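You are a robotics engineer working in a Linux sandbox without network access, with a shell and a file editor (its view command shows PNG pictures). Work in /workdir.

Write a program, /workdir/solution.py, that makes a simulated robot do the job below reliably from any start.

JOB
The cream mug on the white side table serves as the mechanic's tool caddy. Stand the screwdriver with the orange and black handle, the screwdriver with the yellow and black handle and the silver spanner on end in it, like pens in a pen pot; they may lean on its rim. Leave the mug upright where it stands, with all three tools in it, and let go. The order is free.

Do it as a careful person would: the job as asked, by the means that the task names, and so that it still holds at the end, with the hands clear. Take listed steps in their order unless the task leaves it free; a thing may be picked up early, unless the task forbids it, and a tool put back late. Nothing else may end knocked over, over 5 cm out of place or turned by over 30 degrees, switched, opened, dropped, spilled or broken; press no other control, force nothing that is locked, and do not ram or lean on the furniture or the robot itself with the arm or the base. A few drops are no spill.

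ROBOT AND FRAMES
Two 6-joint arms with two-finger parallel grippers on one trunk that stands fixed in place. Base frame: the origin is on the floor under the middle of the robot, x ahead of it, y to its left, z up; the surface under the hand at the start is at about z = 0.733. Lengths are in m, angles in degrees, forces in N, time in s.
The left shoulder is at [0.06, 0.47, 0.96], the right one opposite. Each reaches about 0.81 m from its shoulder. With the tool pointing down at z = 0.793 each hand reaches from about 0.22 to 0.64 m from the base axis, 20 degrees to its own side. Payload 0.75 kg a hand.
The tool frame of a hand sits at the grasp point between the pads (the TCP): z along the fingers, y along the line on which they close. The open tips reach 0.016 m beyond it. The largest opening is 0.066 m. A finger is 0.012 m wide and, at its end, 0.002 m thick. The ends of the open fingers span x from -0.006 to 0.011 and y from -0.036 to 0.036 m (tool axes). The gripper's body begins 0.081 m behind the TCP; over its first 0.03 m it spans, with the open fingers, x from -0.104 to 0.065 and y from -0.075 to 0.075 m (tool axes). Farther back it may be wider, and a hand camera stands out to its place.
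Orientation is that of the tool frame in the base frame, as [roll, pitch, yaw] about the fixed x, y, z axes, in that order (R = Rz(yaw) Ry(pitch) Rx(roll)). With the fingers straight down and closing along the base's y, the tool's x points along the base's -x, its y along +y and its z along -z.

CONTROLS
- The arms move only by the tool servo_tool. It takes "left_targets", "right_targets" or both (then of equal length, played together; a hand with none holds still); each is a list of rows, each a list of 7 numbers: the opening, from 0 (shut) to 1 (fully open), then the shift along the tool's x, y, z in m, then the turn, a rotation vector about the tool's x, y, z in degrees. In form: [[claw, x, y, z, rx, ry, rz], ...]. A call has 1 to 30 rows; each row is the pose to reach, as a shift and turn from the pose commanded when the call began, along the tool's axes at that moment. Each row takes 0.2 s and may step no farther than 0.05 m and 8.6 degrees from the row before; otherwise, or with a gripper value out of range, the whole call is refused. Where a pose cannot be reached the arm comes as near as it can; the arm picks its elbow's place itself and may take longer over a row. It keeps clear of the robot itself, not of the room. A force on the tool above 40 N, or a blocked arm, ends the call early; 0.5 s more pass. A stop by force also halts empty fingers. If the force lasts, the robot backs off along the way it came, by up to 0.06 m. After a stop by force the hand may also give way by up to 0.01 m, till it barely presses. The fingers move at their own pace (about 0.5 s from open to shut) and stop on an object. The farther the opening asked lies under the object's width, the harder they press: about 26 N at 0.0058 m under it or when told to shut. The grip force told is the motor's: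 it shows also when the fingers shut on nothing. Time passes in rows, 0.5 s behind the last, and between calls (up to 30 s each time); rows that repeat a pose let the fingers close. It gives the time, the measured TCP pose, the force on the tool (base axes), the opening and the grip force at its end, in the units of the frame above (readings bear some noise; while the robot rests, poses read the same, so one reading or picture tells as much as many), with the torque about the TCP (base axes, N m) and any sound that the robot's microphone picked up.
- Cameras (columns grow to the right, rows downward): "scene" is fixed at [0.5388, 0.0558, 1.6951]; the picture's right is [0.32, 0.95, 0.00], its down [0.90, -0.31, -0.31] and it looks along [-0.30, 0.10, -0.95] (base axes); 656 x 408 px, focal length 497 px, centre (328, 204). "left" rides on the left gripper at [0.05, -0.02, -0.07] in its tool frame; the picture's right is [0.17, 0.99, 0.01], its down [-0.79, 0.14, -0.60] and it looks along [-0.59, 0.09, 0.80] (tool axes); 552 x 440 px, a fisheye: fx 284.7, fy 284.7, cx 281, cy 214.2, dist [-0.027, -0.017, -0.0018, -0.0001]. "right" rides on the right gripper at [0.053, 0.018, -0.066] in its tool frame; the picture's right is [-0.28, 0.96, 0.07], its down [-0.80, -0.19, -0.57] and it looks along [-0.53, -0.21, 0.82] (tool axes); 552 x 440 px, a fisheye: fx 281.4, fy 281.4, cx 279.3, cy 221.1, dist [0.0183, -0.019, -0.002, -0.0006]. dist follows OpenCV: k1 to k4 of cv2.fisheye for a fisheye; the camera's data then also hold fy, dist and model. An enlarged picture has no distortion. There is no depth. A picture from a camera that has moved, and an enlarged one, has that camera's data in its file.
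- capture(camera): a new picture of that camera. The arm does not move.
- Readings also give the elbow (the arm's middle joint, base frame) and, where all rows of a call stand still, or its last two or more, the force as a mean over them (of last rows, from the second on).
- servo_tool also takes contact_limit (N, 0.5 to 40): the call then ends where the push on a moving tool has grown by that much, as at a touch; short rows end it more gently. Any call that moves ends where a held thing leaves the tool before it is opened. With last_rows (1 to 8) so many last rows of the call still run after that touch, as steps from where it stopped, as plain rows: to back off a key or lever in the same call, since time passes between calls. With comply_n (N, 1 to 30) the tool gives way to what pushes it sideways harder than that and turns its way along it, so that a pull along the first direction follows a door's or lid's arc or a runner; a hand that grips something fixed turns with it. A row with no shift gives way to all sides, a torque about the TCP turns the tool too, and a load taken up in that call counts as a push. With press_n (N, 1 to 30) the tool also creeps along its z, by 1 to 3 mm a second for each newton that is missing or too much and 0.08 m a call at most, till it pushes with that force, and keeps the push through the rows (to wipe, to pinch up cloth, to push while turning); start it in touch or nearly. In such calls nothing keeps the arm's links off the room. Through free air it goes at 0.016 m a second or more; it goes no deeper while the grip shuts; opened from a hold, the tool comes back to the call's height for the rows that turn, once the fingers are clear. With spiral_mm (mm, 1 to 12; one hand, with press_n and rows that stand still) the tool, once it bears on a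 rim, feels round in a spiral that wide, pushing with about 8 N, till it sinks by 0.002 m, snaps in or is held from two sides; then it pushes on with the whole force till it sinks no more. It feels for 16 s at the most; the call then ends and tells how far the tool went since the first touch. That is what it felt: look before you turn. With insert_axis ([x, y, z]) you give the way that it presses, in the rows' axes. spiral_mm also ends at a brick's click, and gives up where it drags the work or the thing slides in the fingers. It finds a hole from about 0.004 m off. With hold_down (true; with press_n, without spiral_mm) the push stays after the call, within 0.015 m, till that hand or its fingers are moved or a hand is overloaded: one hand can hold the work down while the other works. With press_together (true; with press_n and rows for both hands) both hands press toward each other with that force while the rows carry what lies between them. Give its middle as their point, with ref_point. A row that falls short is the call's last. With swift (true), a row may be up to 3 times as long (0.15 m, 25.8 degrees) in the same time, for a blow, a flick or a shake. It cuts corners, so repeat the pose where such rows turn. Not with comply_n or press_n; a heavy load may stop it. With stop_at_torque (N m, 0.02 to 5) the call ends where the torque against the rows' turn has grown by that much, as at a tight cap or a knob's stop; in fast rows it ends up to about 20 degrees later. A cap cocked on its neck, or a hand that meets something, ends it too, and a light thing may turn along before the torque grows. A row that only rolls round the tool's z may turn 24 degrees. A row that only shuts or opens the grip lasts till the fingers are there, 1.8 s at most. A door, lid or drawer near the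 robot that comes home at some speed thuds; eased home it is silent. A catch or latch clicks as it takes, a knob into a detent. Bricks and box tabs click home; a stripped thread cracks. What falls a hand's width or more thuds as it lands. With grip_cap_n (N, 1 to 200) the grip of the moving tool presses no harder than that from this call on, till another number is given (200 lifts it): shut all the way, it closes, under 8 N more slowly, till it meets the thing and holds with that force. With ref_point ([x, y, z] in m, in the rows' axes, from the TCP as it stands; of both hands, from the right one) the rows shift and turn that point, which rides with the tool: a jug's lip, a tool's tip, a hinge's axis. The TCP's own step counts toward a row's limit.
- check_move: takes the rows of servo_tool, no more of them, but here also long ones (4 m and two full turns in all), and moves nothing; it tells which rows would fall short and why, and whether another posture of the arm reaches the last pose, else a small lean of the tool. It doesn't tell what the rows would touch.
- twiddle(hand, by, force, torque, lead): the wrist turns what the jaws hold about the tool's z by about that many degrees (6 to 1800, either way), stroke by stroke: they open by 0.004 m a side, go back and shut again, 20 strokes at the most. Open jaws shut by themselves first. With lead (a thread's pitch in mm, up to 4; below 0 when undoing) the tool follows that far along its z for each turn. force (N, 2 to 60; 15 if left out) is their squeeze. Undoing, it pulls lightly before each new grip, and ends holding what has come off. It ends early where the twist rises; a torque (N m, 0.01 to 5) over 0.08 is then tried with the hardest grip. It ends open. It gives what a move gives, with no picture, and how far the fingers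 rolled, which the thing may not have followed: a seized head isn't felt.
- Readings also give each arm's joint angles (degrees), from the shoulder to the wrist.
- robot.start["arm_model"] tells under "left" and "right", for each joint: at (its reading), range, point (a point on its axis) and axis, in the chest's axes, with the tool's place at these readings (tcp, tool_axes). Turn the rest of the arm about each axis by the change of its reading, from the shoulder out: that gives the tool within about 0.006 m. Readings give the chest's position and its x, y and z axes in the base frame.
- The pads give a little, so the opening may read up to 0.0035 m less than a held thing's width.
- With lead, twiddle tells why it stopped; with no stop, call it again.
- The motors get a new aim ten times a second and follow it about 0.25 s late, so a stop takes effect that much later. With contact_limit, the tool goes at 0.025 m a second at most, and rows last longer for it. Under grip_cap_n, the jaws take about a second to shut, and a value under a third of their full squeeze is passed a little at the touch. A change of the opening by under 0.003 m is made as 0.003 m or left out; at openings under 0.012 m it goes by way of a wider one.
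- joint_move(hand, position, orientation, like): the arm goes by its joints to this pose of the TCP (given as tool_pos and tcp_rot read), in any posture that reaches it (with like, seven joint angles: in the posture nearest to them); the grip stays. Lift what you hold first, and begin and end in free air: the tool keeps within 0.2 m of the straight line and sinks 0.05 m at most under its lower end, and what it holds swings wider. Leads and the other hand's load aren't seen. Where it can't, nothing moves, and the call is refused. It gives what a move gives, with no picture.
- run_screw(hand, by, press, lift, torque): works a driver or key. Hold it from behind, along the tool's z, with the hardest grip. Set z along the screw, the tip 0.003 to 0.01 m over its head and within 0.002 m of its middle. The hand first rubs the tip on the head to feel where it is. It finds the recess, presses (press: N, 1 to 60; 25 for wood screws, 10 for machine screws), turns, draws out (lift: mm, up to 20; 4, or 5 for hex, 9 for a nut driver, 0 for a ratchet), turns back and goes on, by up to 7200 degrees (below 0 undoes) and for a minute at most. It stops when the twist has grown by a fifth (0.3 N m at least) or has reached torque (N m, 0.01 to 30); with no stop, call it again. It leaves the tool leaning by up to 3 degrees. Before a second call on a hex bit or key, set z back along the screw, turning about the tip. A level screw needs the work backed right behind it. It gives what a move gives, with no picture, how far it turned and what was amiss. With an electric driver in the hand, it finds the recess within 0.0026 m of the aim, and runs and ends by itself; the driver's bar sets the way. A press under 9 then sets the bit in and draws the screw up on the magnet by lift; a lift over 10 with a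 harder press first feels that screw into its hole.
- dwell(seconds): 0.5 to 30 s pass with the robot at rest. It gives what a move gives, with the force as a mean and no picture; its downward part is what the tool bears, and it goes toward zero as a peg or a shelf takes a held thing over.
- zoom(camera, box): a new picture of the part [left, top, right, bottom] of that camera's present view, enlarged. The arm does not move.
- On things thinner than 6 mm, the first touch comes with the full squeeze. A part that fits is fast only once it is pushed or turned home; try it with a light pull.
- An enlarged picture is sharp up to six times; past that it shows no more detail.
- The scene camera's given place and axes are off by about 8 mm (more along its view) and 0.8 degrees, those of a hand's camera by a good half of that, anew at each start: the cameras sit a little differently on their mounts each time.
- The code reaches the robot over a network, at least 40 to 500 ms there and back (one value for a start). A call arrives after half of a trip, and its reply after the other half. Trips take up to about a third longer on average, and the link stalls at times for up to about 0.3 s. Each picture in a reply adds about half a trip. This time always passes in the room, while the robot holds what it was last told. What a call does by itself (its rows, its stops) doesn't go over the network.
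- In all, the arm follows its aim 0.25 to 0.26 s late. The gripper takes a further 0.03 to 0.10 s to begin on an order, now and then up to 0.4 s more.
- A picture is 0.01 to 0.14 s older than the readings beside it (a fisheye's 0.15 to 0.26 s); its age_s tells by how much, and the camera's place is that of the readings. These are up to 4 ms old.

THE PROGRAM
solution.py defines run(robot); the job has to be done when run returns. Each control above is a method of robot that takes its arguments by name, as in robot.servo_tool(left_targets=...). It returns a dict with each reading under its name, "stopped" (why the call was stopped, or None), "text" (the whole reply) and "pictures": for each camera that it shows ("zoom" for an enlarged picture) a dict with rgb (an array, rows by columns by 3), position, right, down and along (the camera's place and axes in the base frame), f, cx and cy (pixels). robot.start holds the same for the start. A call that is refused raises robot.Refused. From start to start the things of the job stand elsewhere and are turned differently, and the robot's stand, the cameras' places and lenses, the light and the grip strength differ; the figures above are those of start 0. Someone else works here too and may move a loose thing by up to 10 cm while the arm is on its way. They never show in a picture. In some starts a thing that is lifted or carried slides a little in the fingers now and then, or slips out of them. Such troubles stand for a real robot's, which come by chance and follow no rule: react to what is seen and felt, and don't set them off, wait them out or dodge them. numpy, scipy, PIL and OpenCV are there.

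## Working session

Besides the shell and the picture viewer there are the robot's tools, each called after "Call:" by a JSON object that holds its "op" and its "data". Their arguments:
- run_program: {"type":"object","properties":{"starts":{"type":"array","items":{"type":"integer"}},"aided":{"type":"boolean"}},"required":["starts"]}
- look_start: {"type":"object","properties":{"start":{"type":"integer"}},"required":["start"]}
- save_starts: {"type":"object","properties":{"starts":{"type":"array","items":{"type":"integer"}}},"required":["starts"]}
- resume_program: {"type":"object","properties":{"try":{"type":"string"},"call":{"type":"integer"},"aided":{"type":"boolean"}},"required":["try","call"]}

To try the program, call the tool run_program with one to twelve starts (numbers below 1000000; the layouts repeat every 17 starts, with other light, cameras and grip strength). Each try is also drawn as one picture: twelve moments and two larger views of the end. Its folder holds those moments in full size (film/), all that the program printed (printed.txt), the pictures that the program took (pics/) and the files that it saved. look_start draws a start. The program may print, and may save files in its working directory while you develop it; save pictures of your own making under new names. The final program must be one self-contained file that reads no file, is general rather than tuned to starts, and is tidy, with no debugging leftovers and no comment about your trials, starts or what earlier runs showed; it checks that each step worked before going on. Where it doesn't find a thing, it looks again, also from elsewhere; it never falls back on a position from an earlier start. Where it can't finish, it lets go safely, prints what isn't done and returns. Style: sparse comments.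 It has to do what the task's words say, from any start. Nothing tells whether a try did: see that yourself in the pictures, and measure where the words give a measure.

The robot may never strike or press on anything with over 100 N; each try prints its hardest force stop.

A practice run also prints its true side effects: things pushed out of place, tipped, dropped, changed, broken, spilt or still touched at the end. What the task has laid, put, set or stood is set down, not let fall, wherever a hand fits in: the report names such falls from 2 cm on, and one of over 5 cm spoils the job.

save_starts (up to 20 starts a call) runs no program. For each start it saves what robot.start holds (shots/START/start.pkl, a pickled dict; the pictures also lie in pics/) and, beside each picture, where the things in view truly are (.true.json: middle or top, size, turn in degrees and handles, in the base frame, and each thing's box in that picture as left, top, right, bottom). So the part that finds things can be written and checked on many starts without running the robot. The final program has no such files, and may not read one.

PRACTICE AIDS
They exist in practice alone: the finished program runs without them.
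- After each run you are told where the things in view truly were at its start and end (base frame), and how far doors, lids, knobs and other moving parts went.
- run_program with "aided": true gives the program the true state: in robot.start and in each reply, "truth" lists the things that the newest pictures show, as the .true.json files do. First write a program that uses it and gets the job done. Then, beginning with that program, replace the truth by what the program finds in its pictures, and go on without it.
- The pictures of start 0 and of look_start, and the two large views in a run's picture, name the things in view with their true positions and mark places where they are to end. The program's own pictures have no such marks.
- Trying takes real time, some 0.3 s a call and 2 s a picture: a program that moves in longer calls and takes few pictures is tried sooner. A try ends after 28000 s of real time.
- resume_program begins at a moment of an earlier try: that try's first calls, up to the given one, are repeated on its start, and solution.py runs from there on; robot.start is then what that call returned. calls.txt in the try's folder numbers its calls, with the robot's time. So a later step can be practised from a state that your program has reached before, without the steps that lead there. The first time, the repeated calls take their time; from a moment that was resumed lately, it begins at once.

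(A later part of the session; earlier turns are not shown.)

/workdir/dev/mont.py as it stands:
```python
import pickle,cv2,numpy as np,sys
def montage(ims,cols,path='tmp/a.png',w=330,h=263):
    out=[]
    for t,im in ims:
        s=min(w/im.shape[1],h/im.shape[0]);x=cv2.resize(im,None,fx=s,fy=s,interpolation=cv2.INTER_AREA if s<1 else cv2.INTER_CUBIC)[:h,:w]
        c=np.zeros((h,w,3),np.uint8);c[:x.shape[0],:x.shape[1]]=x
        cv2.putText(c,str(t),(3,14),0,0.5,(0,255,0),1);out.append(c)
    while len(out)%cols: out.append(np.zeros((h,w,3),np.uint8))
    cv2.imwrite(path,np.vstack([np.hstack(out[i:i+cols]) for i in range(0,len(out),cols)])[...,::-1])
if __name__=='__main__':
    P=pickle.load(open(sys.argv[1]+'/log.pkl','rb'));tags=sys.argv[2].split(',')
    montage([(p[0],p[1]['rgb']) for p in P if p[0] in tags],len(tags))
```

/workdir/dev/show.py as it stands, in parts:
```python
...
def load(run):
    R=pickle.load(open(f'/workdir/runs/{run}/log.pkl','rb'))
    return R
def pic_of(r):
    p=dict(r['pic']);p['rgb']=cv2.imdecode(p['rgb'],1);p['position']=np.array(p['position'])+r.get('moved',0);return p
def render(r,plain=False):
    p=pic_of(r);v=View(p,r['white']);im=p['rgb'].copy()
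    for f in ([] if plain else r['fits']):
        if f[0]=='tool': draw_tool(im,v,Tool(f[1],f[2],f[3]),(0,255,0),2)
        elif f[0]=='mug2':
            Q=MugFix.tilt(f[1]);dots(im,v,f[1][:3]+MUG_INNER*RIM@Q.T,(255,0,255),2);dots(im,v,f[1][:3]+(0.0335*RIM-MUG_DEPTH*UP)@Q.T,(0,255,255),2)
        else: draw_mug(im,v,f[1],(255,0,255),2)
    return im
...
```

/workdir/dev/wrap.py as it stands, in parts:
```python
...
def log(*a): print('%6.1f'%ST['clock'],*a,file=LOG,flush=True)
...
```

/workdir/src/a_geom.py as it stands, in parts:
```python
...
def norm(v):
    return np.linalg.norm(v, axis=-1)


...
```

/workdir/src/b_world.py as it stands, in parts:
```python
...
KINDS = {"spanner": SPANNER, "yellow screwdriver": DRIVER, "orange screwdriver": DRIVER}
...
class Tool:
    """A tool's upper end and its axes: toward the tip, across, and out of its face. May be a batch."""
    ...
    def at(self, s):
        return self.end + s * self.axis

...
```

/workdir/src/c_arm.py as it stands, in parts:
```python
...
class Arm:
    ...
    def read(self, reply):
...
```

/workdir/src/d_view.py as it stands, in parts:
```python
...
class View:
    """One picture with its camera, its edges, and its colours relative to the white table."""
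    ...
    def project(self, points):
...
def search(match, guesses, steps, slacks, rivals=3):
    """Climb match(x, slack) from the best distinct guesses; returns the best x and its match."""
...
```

View /workdir/tmp/a.png

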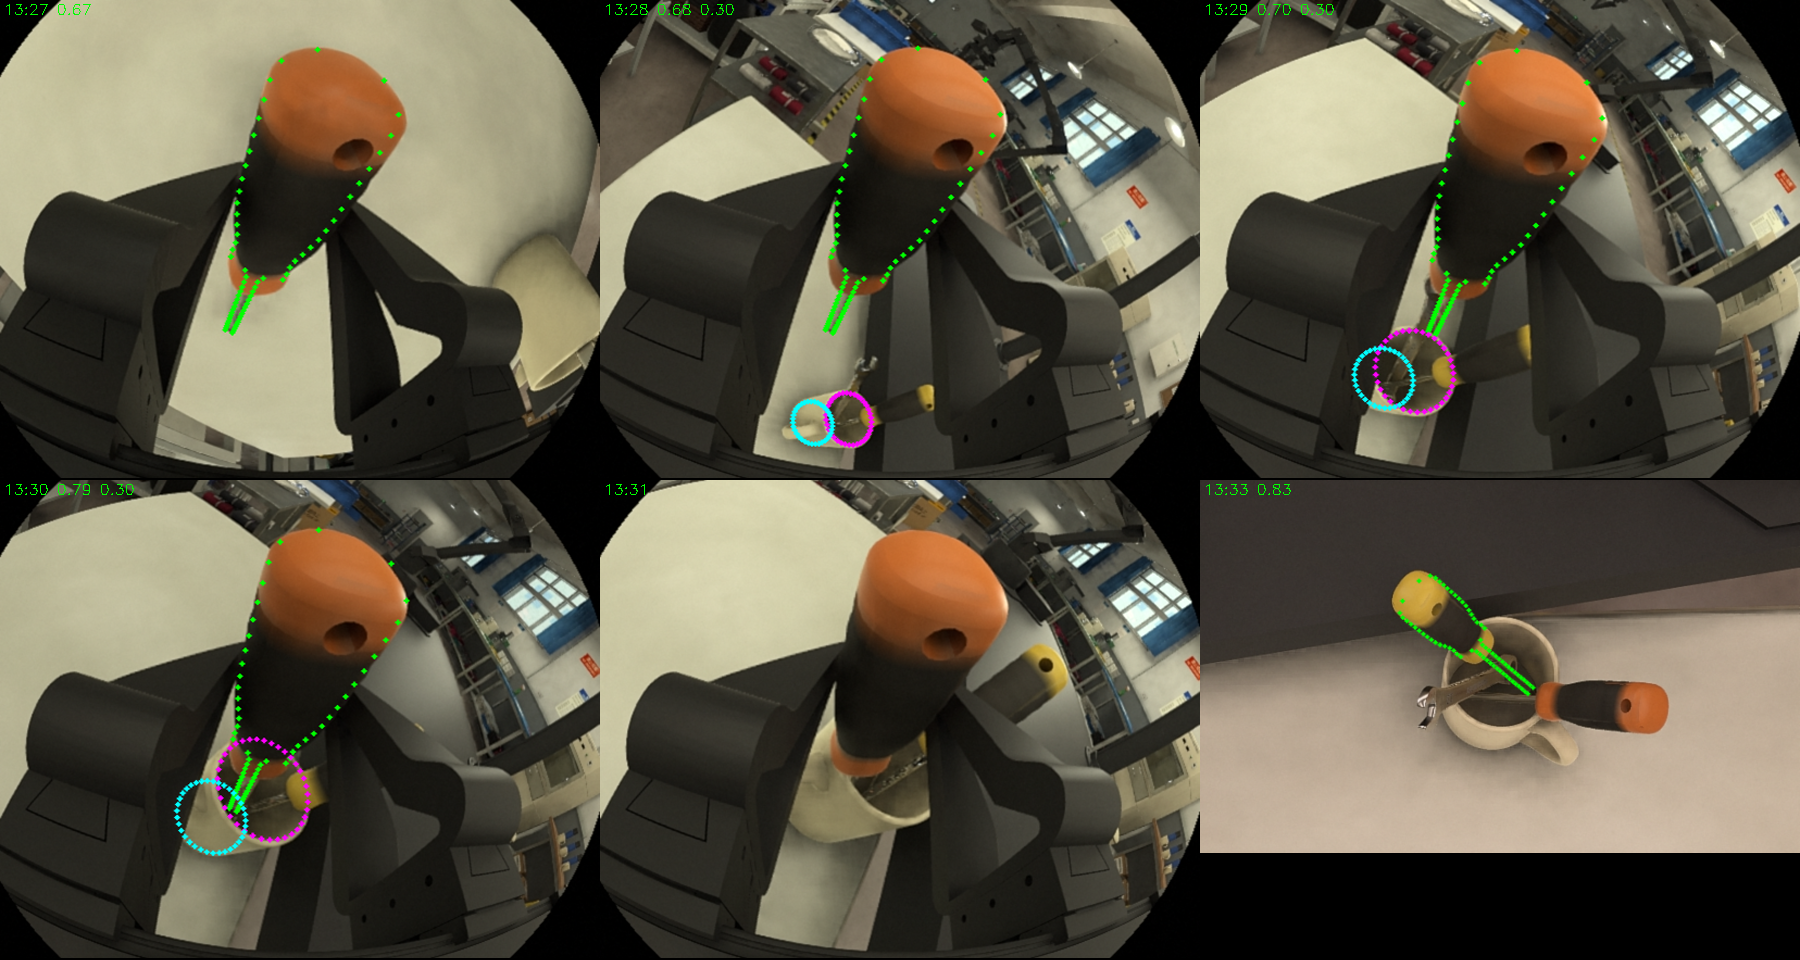

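```bash
cd /workdir && cat dev/ana.py; cat > dev/ins.py <<'P'
import sys,re,glob,numpy as np
for d in sorted(sum([glob.glob('runs/'+a+'_*') for a in sys.argv[1:]],[]),key=lambda s:(s[:8],int(s.split('start')[1]))):
    L=open(d+'/log.txt').read().splitlines()
    for i,l in enumerate(L):
        if 'INSERT' not in l: continue
        j=next((k for k in range(i,len(L)) if 'SURVEY' in L[k]),len(L))
        seg=L[i-1:j]
        fits=[re.search(r'fit (\w+) ([-\d.]+).*tip \[(.*)\]',x) for x in seg if ' fit ' in x]
        rims=[re.search(r'rim ([-\d.]+) change \[(.*?)\].*tilt \[(.*)\]',x) for x in seg if ' rim ' in x]
        way=[re.search(r'cost (\S+) az (\S+) lean (\S+)',x) for x in seg if 'way cost' in x]
        print(d[5:].replace('start',''),l.split()[2][0],fits[0][1][:3],'sway %4d'%((int(way[0][3])-int(way[0][2])+180)%360-180) if way else '','fit',' '.join(f[2] for f in fits),'tipz',' '.join('%3.0f'%float(f[3].split()[2]) for f in fits),'| rim',' '.join(r[1] for r in rims),'| chg',' '.join('%2.0f'%np.linalg.norm(np.array(r[2].split(),float)) for r in rims),'| tilt',' '.join('(%s)'%','.join(r[3].split()) for r in rims),' '.join('!'+x[15:60] for x in seg if 'SETBACK' in x))
P
python dev/ins.py 008; grep -h SETBACK runs/008_*/log.txt | cut -c1-170 | grep -v "no further"
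```

```text
exec(open('/workdir/dev/show.py').read().split("if __name__")[0])
def true_axis(t):
    c=np.array(t['centre'])
    if 'screw' in t['name']: d=unit(c-np.array(t['handles'][0]));return c-0.102*d,d
    d=-(heading(t['yaw'])*abs(np.cos(np.radians(t['tilt'])))+UP*np.sin(np.radians(t['tilt'])));return c-0.087*d,d
def true_held(r):
    A=r['arm'];h=Tool(*A['held']).carried_to(A['p'],A['R'])
    c=[t for t in r['truth'] if t['name'][-5:]==h.name[-5:]]
    if not c: return None
    return true_axis(min(c,key=lambda t:norm(t['centre']-h.at(h.kind.length/2))))
008_0 l spa sway    0 fit 0.39 0.41 0.40 0.37 tipz  39  36  41  43 | rim 0.33 0.05 0.20 | chg  6  0  7 | tilt (1.8,2.3) (1.8,2.3) (3.3,5.1) 
008_0 l yel sway   53 fit 0.77 tipz  34 | rim  | chg  | tilt  !stopped in row 1 (left hand): the held thing 
008_0 l yel sway  -81 fit 0.79 0.73 0.78 0.80 tipz  30  35  35  35 | rim 0.58 0.32 0.24 | chg  9  6  3 | tilt (-0.6,1.7) (-1.,0.7) (-1.,-0.3) 
008_0 l ora sway   80 fit 0.76 0.78 0.73 0.74 tipz  30  33  35  41 | rim 0.29 0.10 0.08 | chg  6  0  0 | tilt (-1.8,3.3) (-1.8,3.3) (-1.8,3.3) 
008_2 l spa sway  -20 fit 0.66 0.57 0.61 0.60 tipz  36  36  35  36 | rim 0.43 0.51 0.38 | chg  5  2  1 | tilt (-0.3,-0.7) (-0.3,-1.2) (-0.4,-1.3) 
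008_2 l yel sway   36 fit 0.77 0.73 0.76 0.80 tipz  35  37  38  37 | rim 0.35 0.52 0.43 | chg  8  4  2 | tilt (-0.4,0.7) (0.5,0.4) (0.4,0.4) 
008_2 l ora sway   94 fit 0.48 0.59 0.61 0.63 tipz  38  38  35  38 | rim 0.33 0.32 0.30 | chg 11  7  2 | tilt (0.3,1.4) (0.7,1.) (1.,0.7) 
008_3 l spa sway    0 fit 0.66 0.60 0.63 0.67 tipz  30  29  29  31 | rim 0.36 0.31 0.38 | chg  8  3  2 | tilt (-1.2,-0.9) (-1.5,-2.1) (-1.4,-2.) 
008_3 l yel sway   36 fit 0.72 0.78 0.74 0.82 tipz  34  32  34  32 | rim 0.35 0.29 0.28 | chg 13  9  4 | tilt (1.2,0.) (0.8,-0.1) (0.7,-0.6) 
008_3 l ora sway   39 fit 0.74 0.74 0.71 0.71 tipz  62  62  61  61 | rim 0.18 0.23 0.25 | chg  7  6  2 | tilt (-0.8,2.9) (-1.,1.2) (-0.3,1.4) 
008_5 l spa sway    0 fit 0.42 0.46 0.47 0.46 tipz  34  34  35  34 | rim 0.21 0.07 0.10 | chg  8  0  0 | tilt (-1.1,-3.2) (-1.1,-3.2) (-1.1,-3.2) 
008_5 l yel sway  -38 fit 0.76 tipz  52 | rim  | chg  | tilt  !stopped in row 6 (left hand): the held thing 
008_5 l yel sway  -37 fit 0.78 0.76 0.76 0.78 tipz  46  55  56  54 | rim 0.54 0.34 0.26 | chg  6  6  5 | tilt (-1.1,-0.1) (-0.6,-1.) (-0.6,-1.3) 
008_5 l ora sway  -68 fit 0.72 0.73 0.73 0.75 tipz  37  36  35  36 | rim 0.45 0.24 0.20 | chg  9  5  5 | tilt (-1.,2.4) (-1.,1.2) (-1.3,1.2) 
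008_6 l spa sway    0 fit 0.42 0.44 0.44 0.45 tipz  62  60  65  66 | rim 0.43 0.27 0.33 | chg 10  5  2 | tilt (-0.1,-0.8) (0.3,-0.5) (0.2,-0.2) 
008_6 r yel sway   36 fit 0.54 tipz  34 | rim  | chg  | tilt  !stopped in row 9 (right hand): the held thing
008_6 r yel sway   36 fit 0.79 0.69 0.70 0.68 tipz  36  43  42  43 | rim 0.48 0.41 0.39 | chg  7  2  1 | tilt (-1.3,-2.6) (-1.3,-2.) (-1.,-2.) 
008_6 r ora sway   94 fit 0.76 0.71 0.71 0.71 tipz  34  35  33  34 | rim 0.35 0.37 0.31 | chg  5  3  4 | tilt (-0.5,-1.6) (0.3,-2.4) (-0.8,-1.7) 
008_10 l spa sway    0 fit 0.48 0.46 0.48 0.52 tipz  51  53  54  54 | rim 0.33 0.21 0.18 | chg  6  4  1 | tilt (-1.1,0.8) (-1.2,1.5) (-1.5,2.1) 
008_10 l yel sway  -50 fit 0.82 0.77 0.82 0.84 tipz  13  15  11  12 | rim 0.72 0.44 0.32 | chg  6  6  2 | tilt (-0.7,2.2) (0.,3.) (-0.2,3.3) 
008_10 l ora sway  -53 fit 0.80 0.75 0.77 0.78 tipz  36  30  33  32 | rim 0.45 0.30 0.24 | chg  6  2  6 | tilt (-0.4,-2.8) (0.2,-3.4) (0.6,-3.7) 
008_11 l spa sway    0 fit 0.44 0.38 0.38 0.41 tipz  34  36  42  37 | rim 0.57 0.28 0.30 | chg 13  6  4 | tilt (4.9,-0.7) (4.5,-1.) (3.7,-0.8) 
008_11 l yel sway   36 fit 0.82 0.83 0.83 0.87 tipz  31  27  26  26 | rim 0.36 0.33 0.32 | chg 19  5  3 | tilt (4.9,-1.3) (4.1,-1.2) (3.3,-0.3) 
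008_11 l ora sway  -85 fit 0.73 0.73 0.75 0.78 tipz  61  61  61  64 | rim 0.44 0.28 0.27 | chg 14 13  5 | tilt (1.7,0.3) (2.6,-0.2) (4.3,-0.2) 
008_12 l spa sway  -42 fit 0.63 0.65 0.62 0.60 tipz  64  61  60  64 | rim 0.40 0.27 0.33 | chg 15  9  5 | tilt (-0.8,-0.3) (-1.1,0.1) (-1.8,0.2) 
008_12 l yel sway   34 fit 0.82 0.79 0.80 0.77 tipz  16  17  17  17 | rim 0.31 0.38 0.39 | chg 12 13  5 | tilt (-0.6,1.5) (-2.5,0.) (-3.2,-1.1) 
008_12 l ora sway  -67 fit 0.74 0.77 0.77 0.78 tipz  31  33  32  33 | rim 0.38 0.39 0.32 | chg  6  3  1 | tilt (-3.9,1.1) (-3.5,0.9) (-3.2,1.2) 
008_13 l spa sway   18 fit 0.71 0.59 0.66 0.62 tipz  12  19  22  23 | rim 0.44 0.33 0.19 | chg 17 12  5 | tilt (3.3,-5.6) (2.6,-6.) (1.5,-5.) 
008_13 l yel sway  -18 fit 0.78 0.75 0.77 0.75 tipz  36  41  42  42 | rim 0.58 0.66 0.50 | chg 14 11  6 | tilt (3.5,-5.9) (2.6,-6.4) (1.7,-6.3) 
008_13 l ora sway   80 fit 0.67 0.68 0.70 0.79 tipz  49  49  48  50 | rim 0.30 0.30 0.30 | chg 20  5 11 | tilt (6.,-6.8) (4.2,-6.1) (3.7,-5.6) 
008_14 l spa sway    0 fit 0.68 0.62 0.65 0.68 tipz  36  37  36  37 | rim 0.60 0.47 0.31 | chg 12  3  1 | tilt (-0.,2.) (-0.5,1.6) (-0.4,1.5) 
008_14 l yel sway   36 fit 0.66 0.71 0.73 0.75 tipz  37  38  40  40 | rim 0.31 0.41 0.36 | chg 11  7  1 | tilt (-1.5,2.3) (-1.,2.1) (-1.2,2.1) 
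008_14 l ora sway  -81 fit 0.46 0.50 0.47 0.40 tipz  71  72  72  38 | rim 0.45 0.46 0.42 | chg 10  3  1 | tilt (-0.5,1.4) (-1.1,1.) (-1.3,1.1) 
008_15 l spa sway   38 fit 0.69 0.68 0.70 0.66 tipz  34  43  43  43 | rim 0.42 0.35 0.18 | chg 10  4  3 | tilt (-0.8,-0.1) (-1.,-0.9) (-1.,0.1) 
008_15 l yel sway  -34 fit 0.83 0.79 0.81 0.82 tipz  11  14  16  20 | rim 0.59 0.51 0.44 | chg 11  7  2 | tilt (-2.5,-1.9) (-1.6,-1.8) (-1.7,-2.4) 
008_15 l ora sway   86 fit 0.62 tipz  61 | rim  | chg  | tilt  !stopped in row 7 (left hand): the held thing 
008_15 l ora sway   84 fit 0.73 0.76 0.71 0.73 tipz  50  50  52  52 | rim 0.29 0.34 0.26 | chg 14  3  1 | tilt (-1.7,1.4) (-1.,0.6) (-1.1,0.7) 
008_16 l spa sway    0 fit 0.70 0.67 0.64 0.69 tipz  29  28  28  28 | rim 0.51 0.45 0.34 | chg 13  5  3 | tilt (-2.4,1.8) (-2.5,1.8) (-2.7,1.5) 
008_16 l yel sway   37 fit 0.69 0.75 0.80 0.82 tipz  45  45  44  45 | rim 0.38 0.36 0.37 | chg 10 12  3 | tilt (-3.5,2.) (-4.,1.7) (-3.5,1.9) 
008_16 l ora sway  -85 fit 0.76 0.72 0.75 0.75 tipz  60  59  60  60 | rim 0.29 0.33 0.34 | chg  9  4  5 | tilt (-2.8,1.7) (-2.9,0.2) (-2.5,0.8) 
 155.2 SETBACK stopped in row 1 (left hand): the held thing left the tool; the commanded pose is now the measured one insert/travel
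 219.4 SETBACK the orange screwdriver is not where it was pick
  71.8 SETBACK the spanner is not where it was pick
  92.8 SETBACK stopped in row 3 (left hand): the force on the tool passed its limit at 40 N (the readings are from after the stop); the commanded pose is now the measured
 189.9 SETBACK stopped in row 5 (left hand): the held thing left the tool; the commanded pose is now the measured one pick
 163.9 SETBACK stopped in row 7 (left hand): the held thing left the tool; the commanded pose is now the measured one insert/travel
  21.4 SETBACK the spanner is not where it was pick
  30.3 SETBACK stopped in row 4 (left hand): the held thing left the tool; the commanded pose is now the measured one pick
  81.2 SETBACK the yellow screwdriver lies askew in the fingers pick
  84.5 SETBACK stopped in row 1 (left hand): the held thing left the tool; the commanded pose is now the measured one free_hands/lay_down/travel
 112.1 SETBACK stopped in row 6 (left hand): the held thing left the tool; the commanded pose is now the measured one insert/travel
  89.9 SETBACK stopped in row 9 (right hand): the held thing left the tool; the commanded pose is now the measured one insert/travel
 168.1 SETBACK stopped in row 4 (right hand): the held thing left the tool; the commanded pose is now the measured one pick
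```

```bash
cd /workdir && cat > dev/held.py <<'P'
exec(open('/workdir/dev/ana.py').read())
import glob
def held_records(runs):
    out=[]
    for d in sorted(sum([glob.glob('/workdir/runs/'+a+'_*') for a in runs],[]),key=lambda s:(s[:17],int(s.split('start')[1]))):
        run=d.split('/')[-1]
        for r in load(run):
            if r['arm'] and r['arm']['held'] and r['fits'] and r['fits'][0][0]=='tool': r['run']=run;out.append(r)
    return out
P
python - <<'P'
exec(open('/workdir/dev/held.py').read())
H=held_records(['008']);print(len(H))
ims=[(r['run'][9:]+':%d %.2f'%(r['i'],r['fits'][0][4]),render(r)) for r in H if r['tag']=='pick' and r['fits'][0][4]<KINDS[r['fits'][0][1]].sure_match]
print(len(ims));montage(ims,4,'/workdir/tmp/a.png',w=480,h=384)
P
```

```text
168
13
```

View /workdir/tmp/a.png

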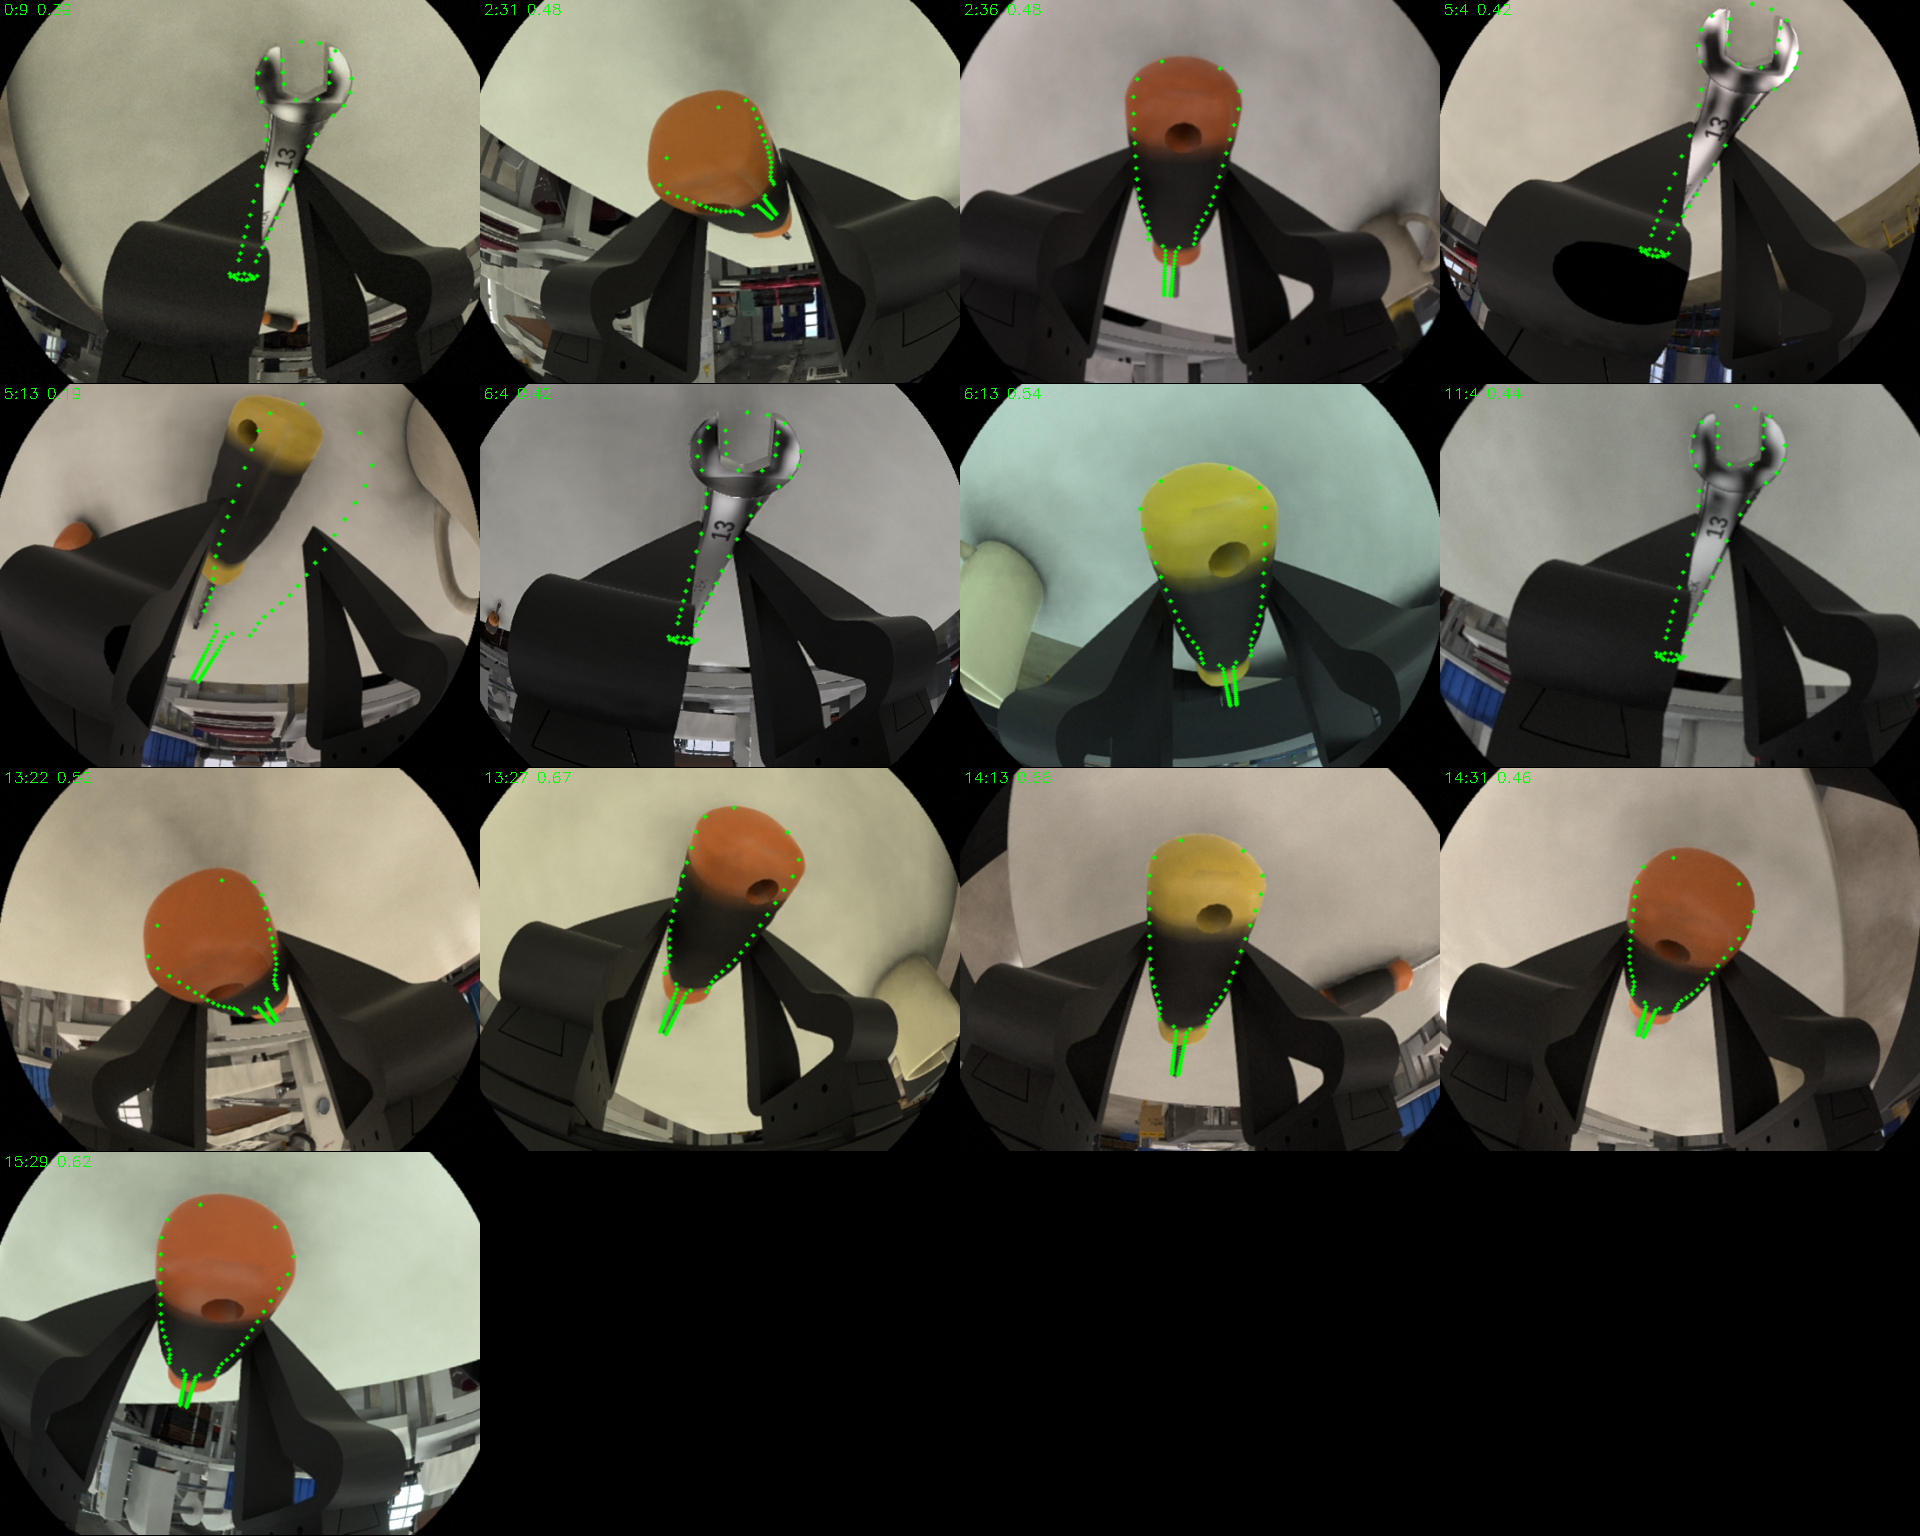

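```bash
cd /workdir && cat dev/common.py; python - <<'P'
exec(open('/workdir/dev/held.py').read())
H=held_records(['008'])
for r in H:
    f=r['fits'][0]
    if 'screw' in f[1] and r['tag']=='pick':
        p=pic_of(r);v=View(p,r['white']);t=Tool(f[1],f[2],f[3])
        px=v.project(t.at(0.006)).astype(int);c=p['rgb'][px[1]-3:px[1]+4,px[0]-3:px[0]+4].reshape(-1,3).mean(0)/r['white']
        print(r['run'],r['i'],f[1][:3],'%.2f'%f[4],c.round(2),'hue %.2f warm %.2f'%((c[1]-c[2])/(c[0]-c[2]),(c[0]-c[2])/(c[0]+.08)),r['white'].round(),r['arm']['width'])
P
```

```text
import sys,pickle,json,time,glob
sys.path.insert(0,'/workdir/dev')
from mont import montage
for f in sorted(glob.glob('/workdir/src/*.py')): exec(compile(open(f).read(),f,'exec'))
np.set_printoptions(precision=4,suppress=True,linewidth=200)
def truth_world(T):
    w=World();names=iter(['yellow screwdriver','orange screwdriver'])
    for t in T:
        if t['name']=='rod pot': w.mug=np.array(t['top'])-0.007*UP;w.height=w.mug[2];w.mug_handle=heading(t['yaw'])
    for t in T:
        if t['name']=='spanner': w.lying['spanner']=flat_tool('spanner',np.array(t['centre']),t['yaw']+180,w.height)
        if 'screw' in t['name']: n=next(names);w.lying[n]=flat_tool(n,np.array(t['centre']),t['yaw'],w.height)
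    return w
def dots(im,v,P,c=(0,255,0),r=1):
    for u in v.project(P).reshape(-1,2):
        if np.abs(u).max()<5000: cv2.circle(im,tuple(np.round(u*4).astype(int)),r*4,c,-1,cv2.LINE_AA,2)
def draw_tool(im,v,t,c=(0,255,0),r=1):
    if t.kind is SPANNER: dots(im,v,t.end+np.vstack([SPANNER_BODY[0],SPANNER_HOLE[0],SPANNER_JAW[0]])@t.axes.T,c,r)
    else:
        s=np.linspace(0,0.204,35);sd=unit(np.cross(t.axis,v.eye-t.end))
        for k in (1,-1): dots(im,v,t.along(s)+k*DRIVER.radius(s)[:,None]*sd,c,r)
def draw_mug(im,v,m,c=(0,255,0),r=1): dots(im,v,m+0.094*UP+MUG_INNER*RIM,c,r)
def wrap(a): return (a+180)%360-180
008_start0 18 yel 0.91 [0.97 0.87 0.43] hue 0.81 warm 0.51 [212. 203. 194.] 0.0311
008_start0 23 yel 0.77 [0.77 0.67 0.28] hue 0.80 warm 0.57 [180. 179. 153.] 0.0327
008_start0 28 yel 0.79 [0.7  0.61 0.24] hue 0.80 warm 0.59 [187. 186. 159.] 0.0275
008_start0 37 ora 0.82 [0.91 0.55 0.32] hue 0.40 warm 0.60 [198. 196. 169.] 0.0308
008_start0 42 ora 0.76 [0.86 0.51 0.26] hue 0.40 warm 0.64 [191. 189. 162.] 0.0313
008_start2 17 yel 0.72 [0.44 0.44 0.44] hue 0.22 warm 0.01 [192. 185. 178.] 0.0251
008_start2 22 yel 0.77 [0.83 0.7  0.28] hue 0.76 warm 0.60 [189. 181. 175.] 0.0317
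008_start2 31 ora 0.48 [0.8  0.47 0.22] hue 0.43 warm 0.65 [189. 194. 167.] 0.0314
008_start2 36 ora 0.48 [0.69 0.36 0.2 ] hue 0.33 warm 0.63 [206. 198. 191.] 0.0317
008_start3 18 yel 0.72 [0.89 0.76 0.31] hue 0.77 warm 0.60 [248. 244. 208.] 0.0331
008_start3 27 ora 0.74 [0.81 0.44 0.24] hue 0.35 warm 0.64 [221. 217. 185.] 0.0308
008_start5 13 yel 0.19 [0.82 0.75 0.55] hue 0.73 warm 0.31 [178. 169. 153.] 0.0345
008_start5 18 yel 0.76 [0.75 0.63 0.26] hue 0.77 warm 0.59 [189. 179. 163.] 0.0315
008_start5 23 yel 0.78 [0.73 0.63 0.28] hue 0.76 warm 0.55 [194. 184. 167.] 0.0315
008_start5 32 ora 0.73 [0.74 0.39 0.25] hue 0.29 warm 0.60 [198. 174. 162.] 0.0321
008_start5 37 ora 0.72 [0.73 0.39 0.2 ] hue 0.36 warm 0.65 [181. 172. 156.] 0.0318
008_start6 13 yel 0.54 [1.15 0.98 0.31] hue 0.80 warm 0.68 [148. 174. 161.] 0.0326
008_start6 18 yel 0.79 [0.94 0.8  0.29] hue 0.78 warm 0.64 [162. 191. 179.] 0.0314
008_start6 31 ora 0.76 [0.88 0.46 0.18] hue 0.39 warm 0.73 [155. 183. 170.] 0.0317
008_start10 18 yel 0.82 [0.81 0.68 0.29] hue 0.75 warm 0.59 [174. 185. 157.] 0.0312
008_start10 27 ora 0.79 [0.83 0.83 0.82] hue 0.77 warm 0.01 [184. 195. 167.] 0.0263
008_start10 32 ora 0.80 [0.99 0.52 0.27] hue 0.34 warm 0.67 [166. 176. 150.] 0.0315
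008_start11 13 yel 0.74 [0.87 0.73 0.28] hue 0.76 warm 0.62 [166. 179. 163.] 0.0319
008_start11 18 yel 0.82 [0.89 0.73 0.29] hue 0.73 warm 0.62 [166. 169. 157.] 0.0315
008_start11 27 ora 0.77 [0.99 1.   0.99] hue 4.57 warm 0.00 [174. 188. 172.] 0.0261
008_start11 36 ora 0.73 [0.77 0.39 0.23] hue 0.30 warm 0.64 [179. 182. 171.] 0.0315
008_start12 25 yel 0.82 [0.87 0.72 0.25] hue 0.76 warm 0.65 [234. 213. 183.] 0.0329
008_start12 34 ora 0.80 [0.6  0.41 0.33] hue 0.32 warm 0.40 [180. 177. 171.] 0.0257
008_start12 39 ora 0.74 [1.11 0.59 0.3 ] hue 0.35 warm 0.68 [213. 194. 166.] 0.0316
008_start13 13 yel 0.78 [1.06 0.9  0.37] hue 0.77 warm 0.60 [204. 200. 164.] 0.033
008_start13 22 ora 0.52 [0.75 0.42 0.23] hue 0.36 warm 0.63 [204. 191. 163.] 0.0317
008_start13 27 ora 0.67 [0.9  0.51 0.32] hue 0.34 warm 0.60 [196. 192. 158.] 0.0314
008_start14 13 yel 0.66 [0.94 0.82 0.36] hue 0.79 warm 0.57 [188. 177. 160.] 0.0313
008_start14 22 ora 0.70 [0.78 0.44 0.23] hue 0.39 warm 0.64 [175. 168. 142.] 0.0313
008_start14 31 ora 0.46 [0.83 0.47 0.25] hue 0.37 warm 0.63 [174. 163. 147.] 0.032
008_start15 20 yel 0.83 [0.88 0.71 0.3 ] hue 0.71 warm 0.61 [200. 212. 190.] 0.0314
008_start15 29 ora 0.62 [0.91 0.46 0.28] hue 0.29 warm 0.64 [184. 195. 175.] 0.0317
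008_start15 34 ora 0.73 [0.8  0.39 0.22] hue 0.29 warm 0.66 [213. 225. 202.] 0.0276
008_start16 22 yel 0.88 [0.87 0.7  0.33] hue 0.68 warm 0.57 [201. 204. 170.] 0.0311
008_start16 27 yel 0.69 [0.8  0.66 0.29] hue 0.72 warm 0.59 [193. 182. 166.] 0.0319
008_start16 36 ora 0.78 [0.9  0.48 0.35] hue 0.23 warm 0.56 [203. 206. 172.] 0.0316
008_start16 41 ora 0.76 [0.81 0.44 0.28] hue 0.29 warm 0.60 [210. 197. 181.] 0.0322
```

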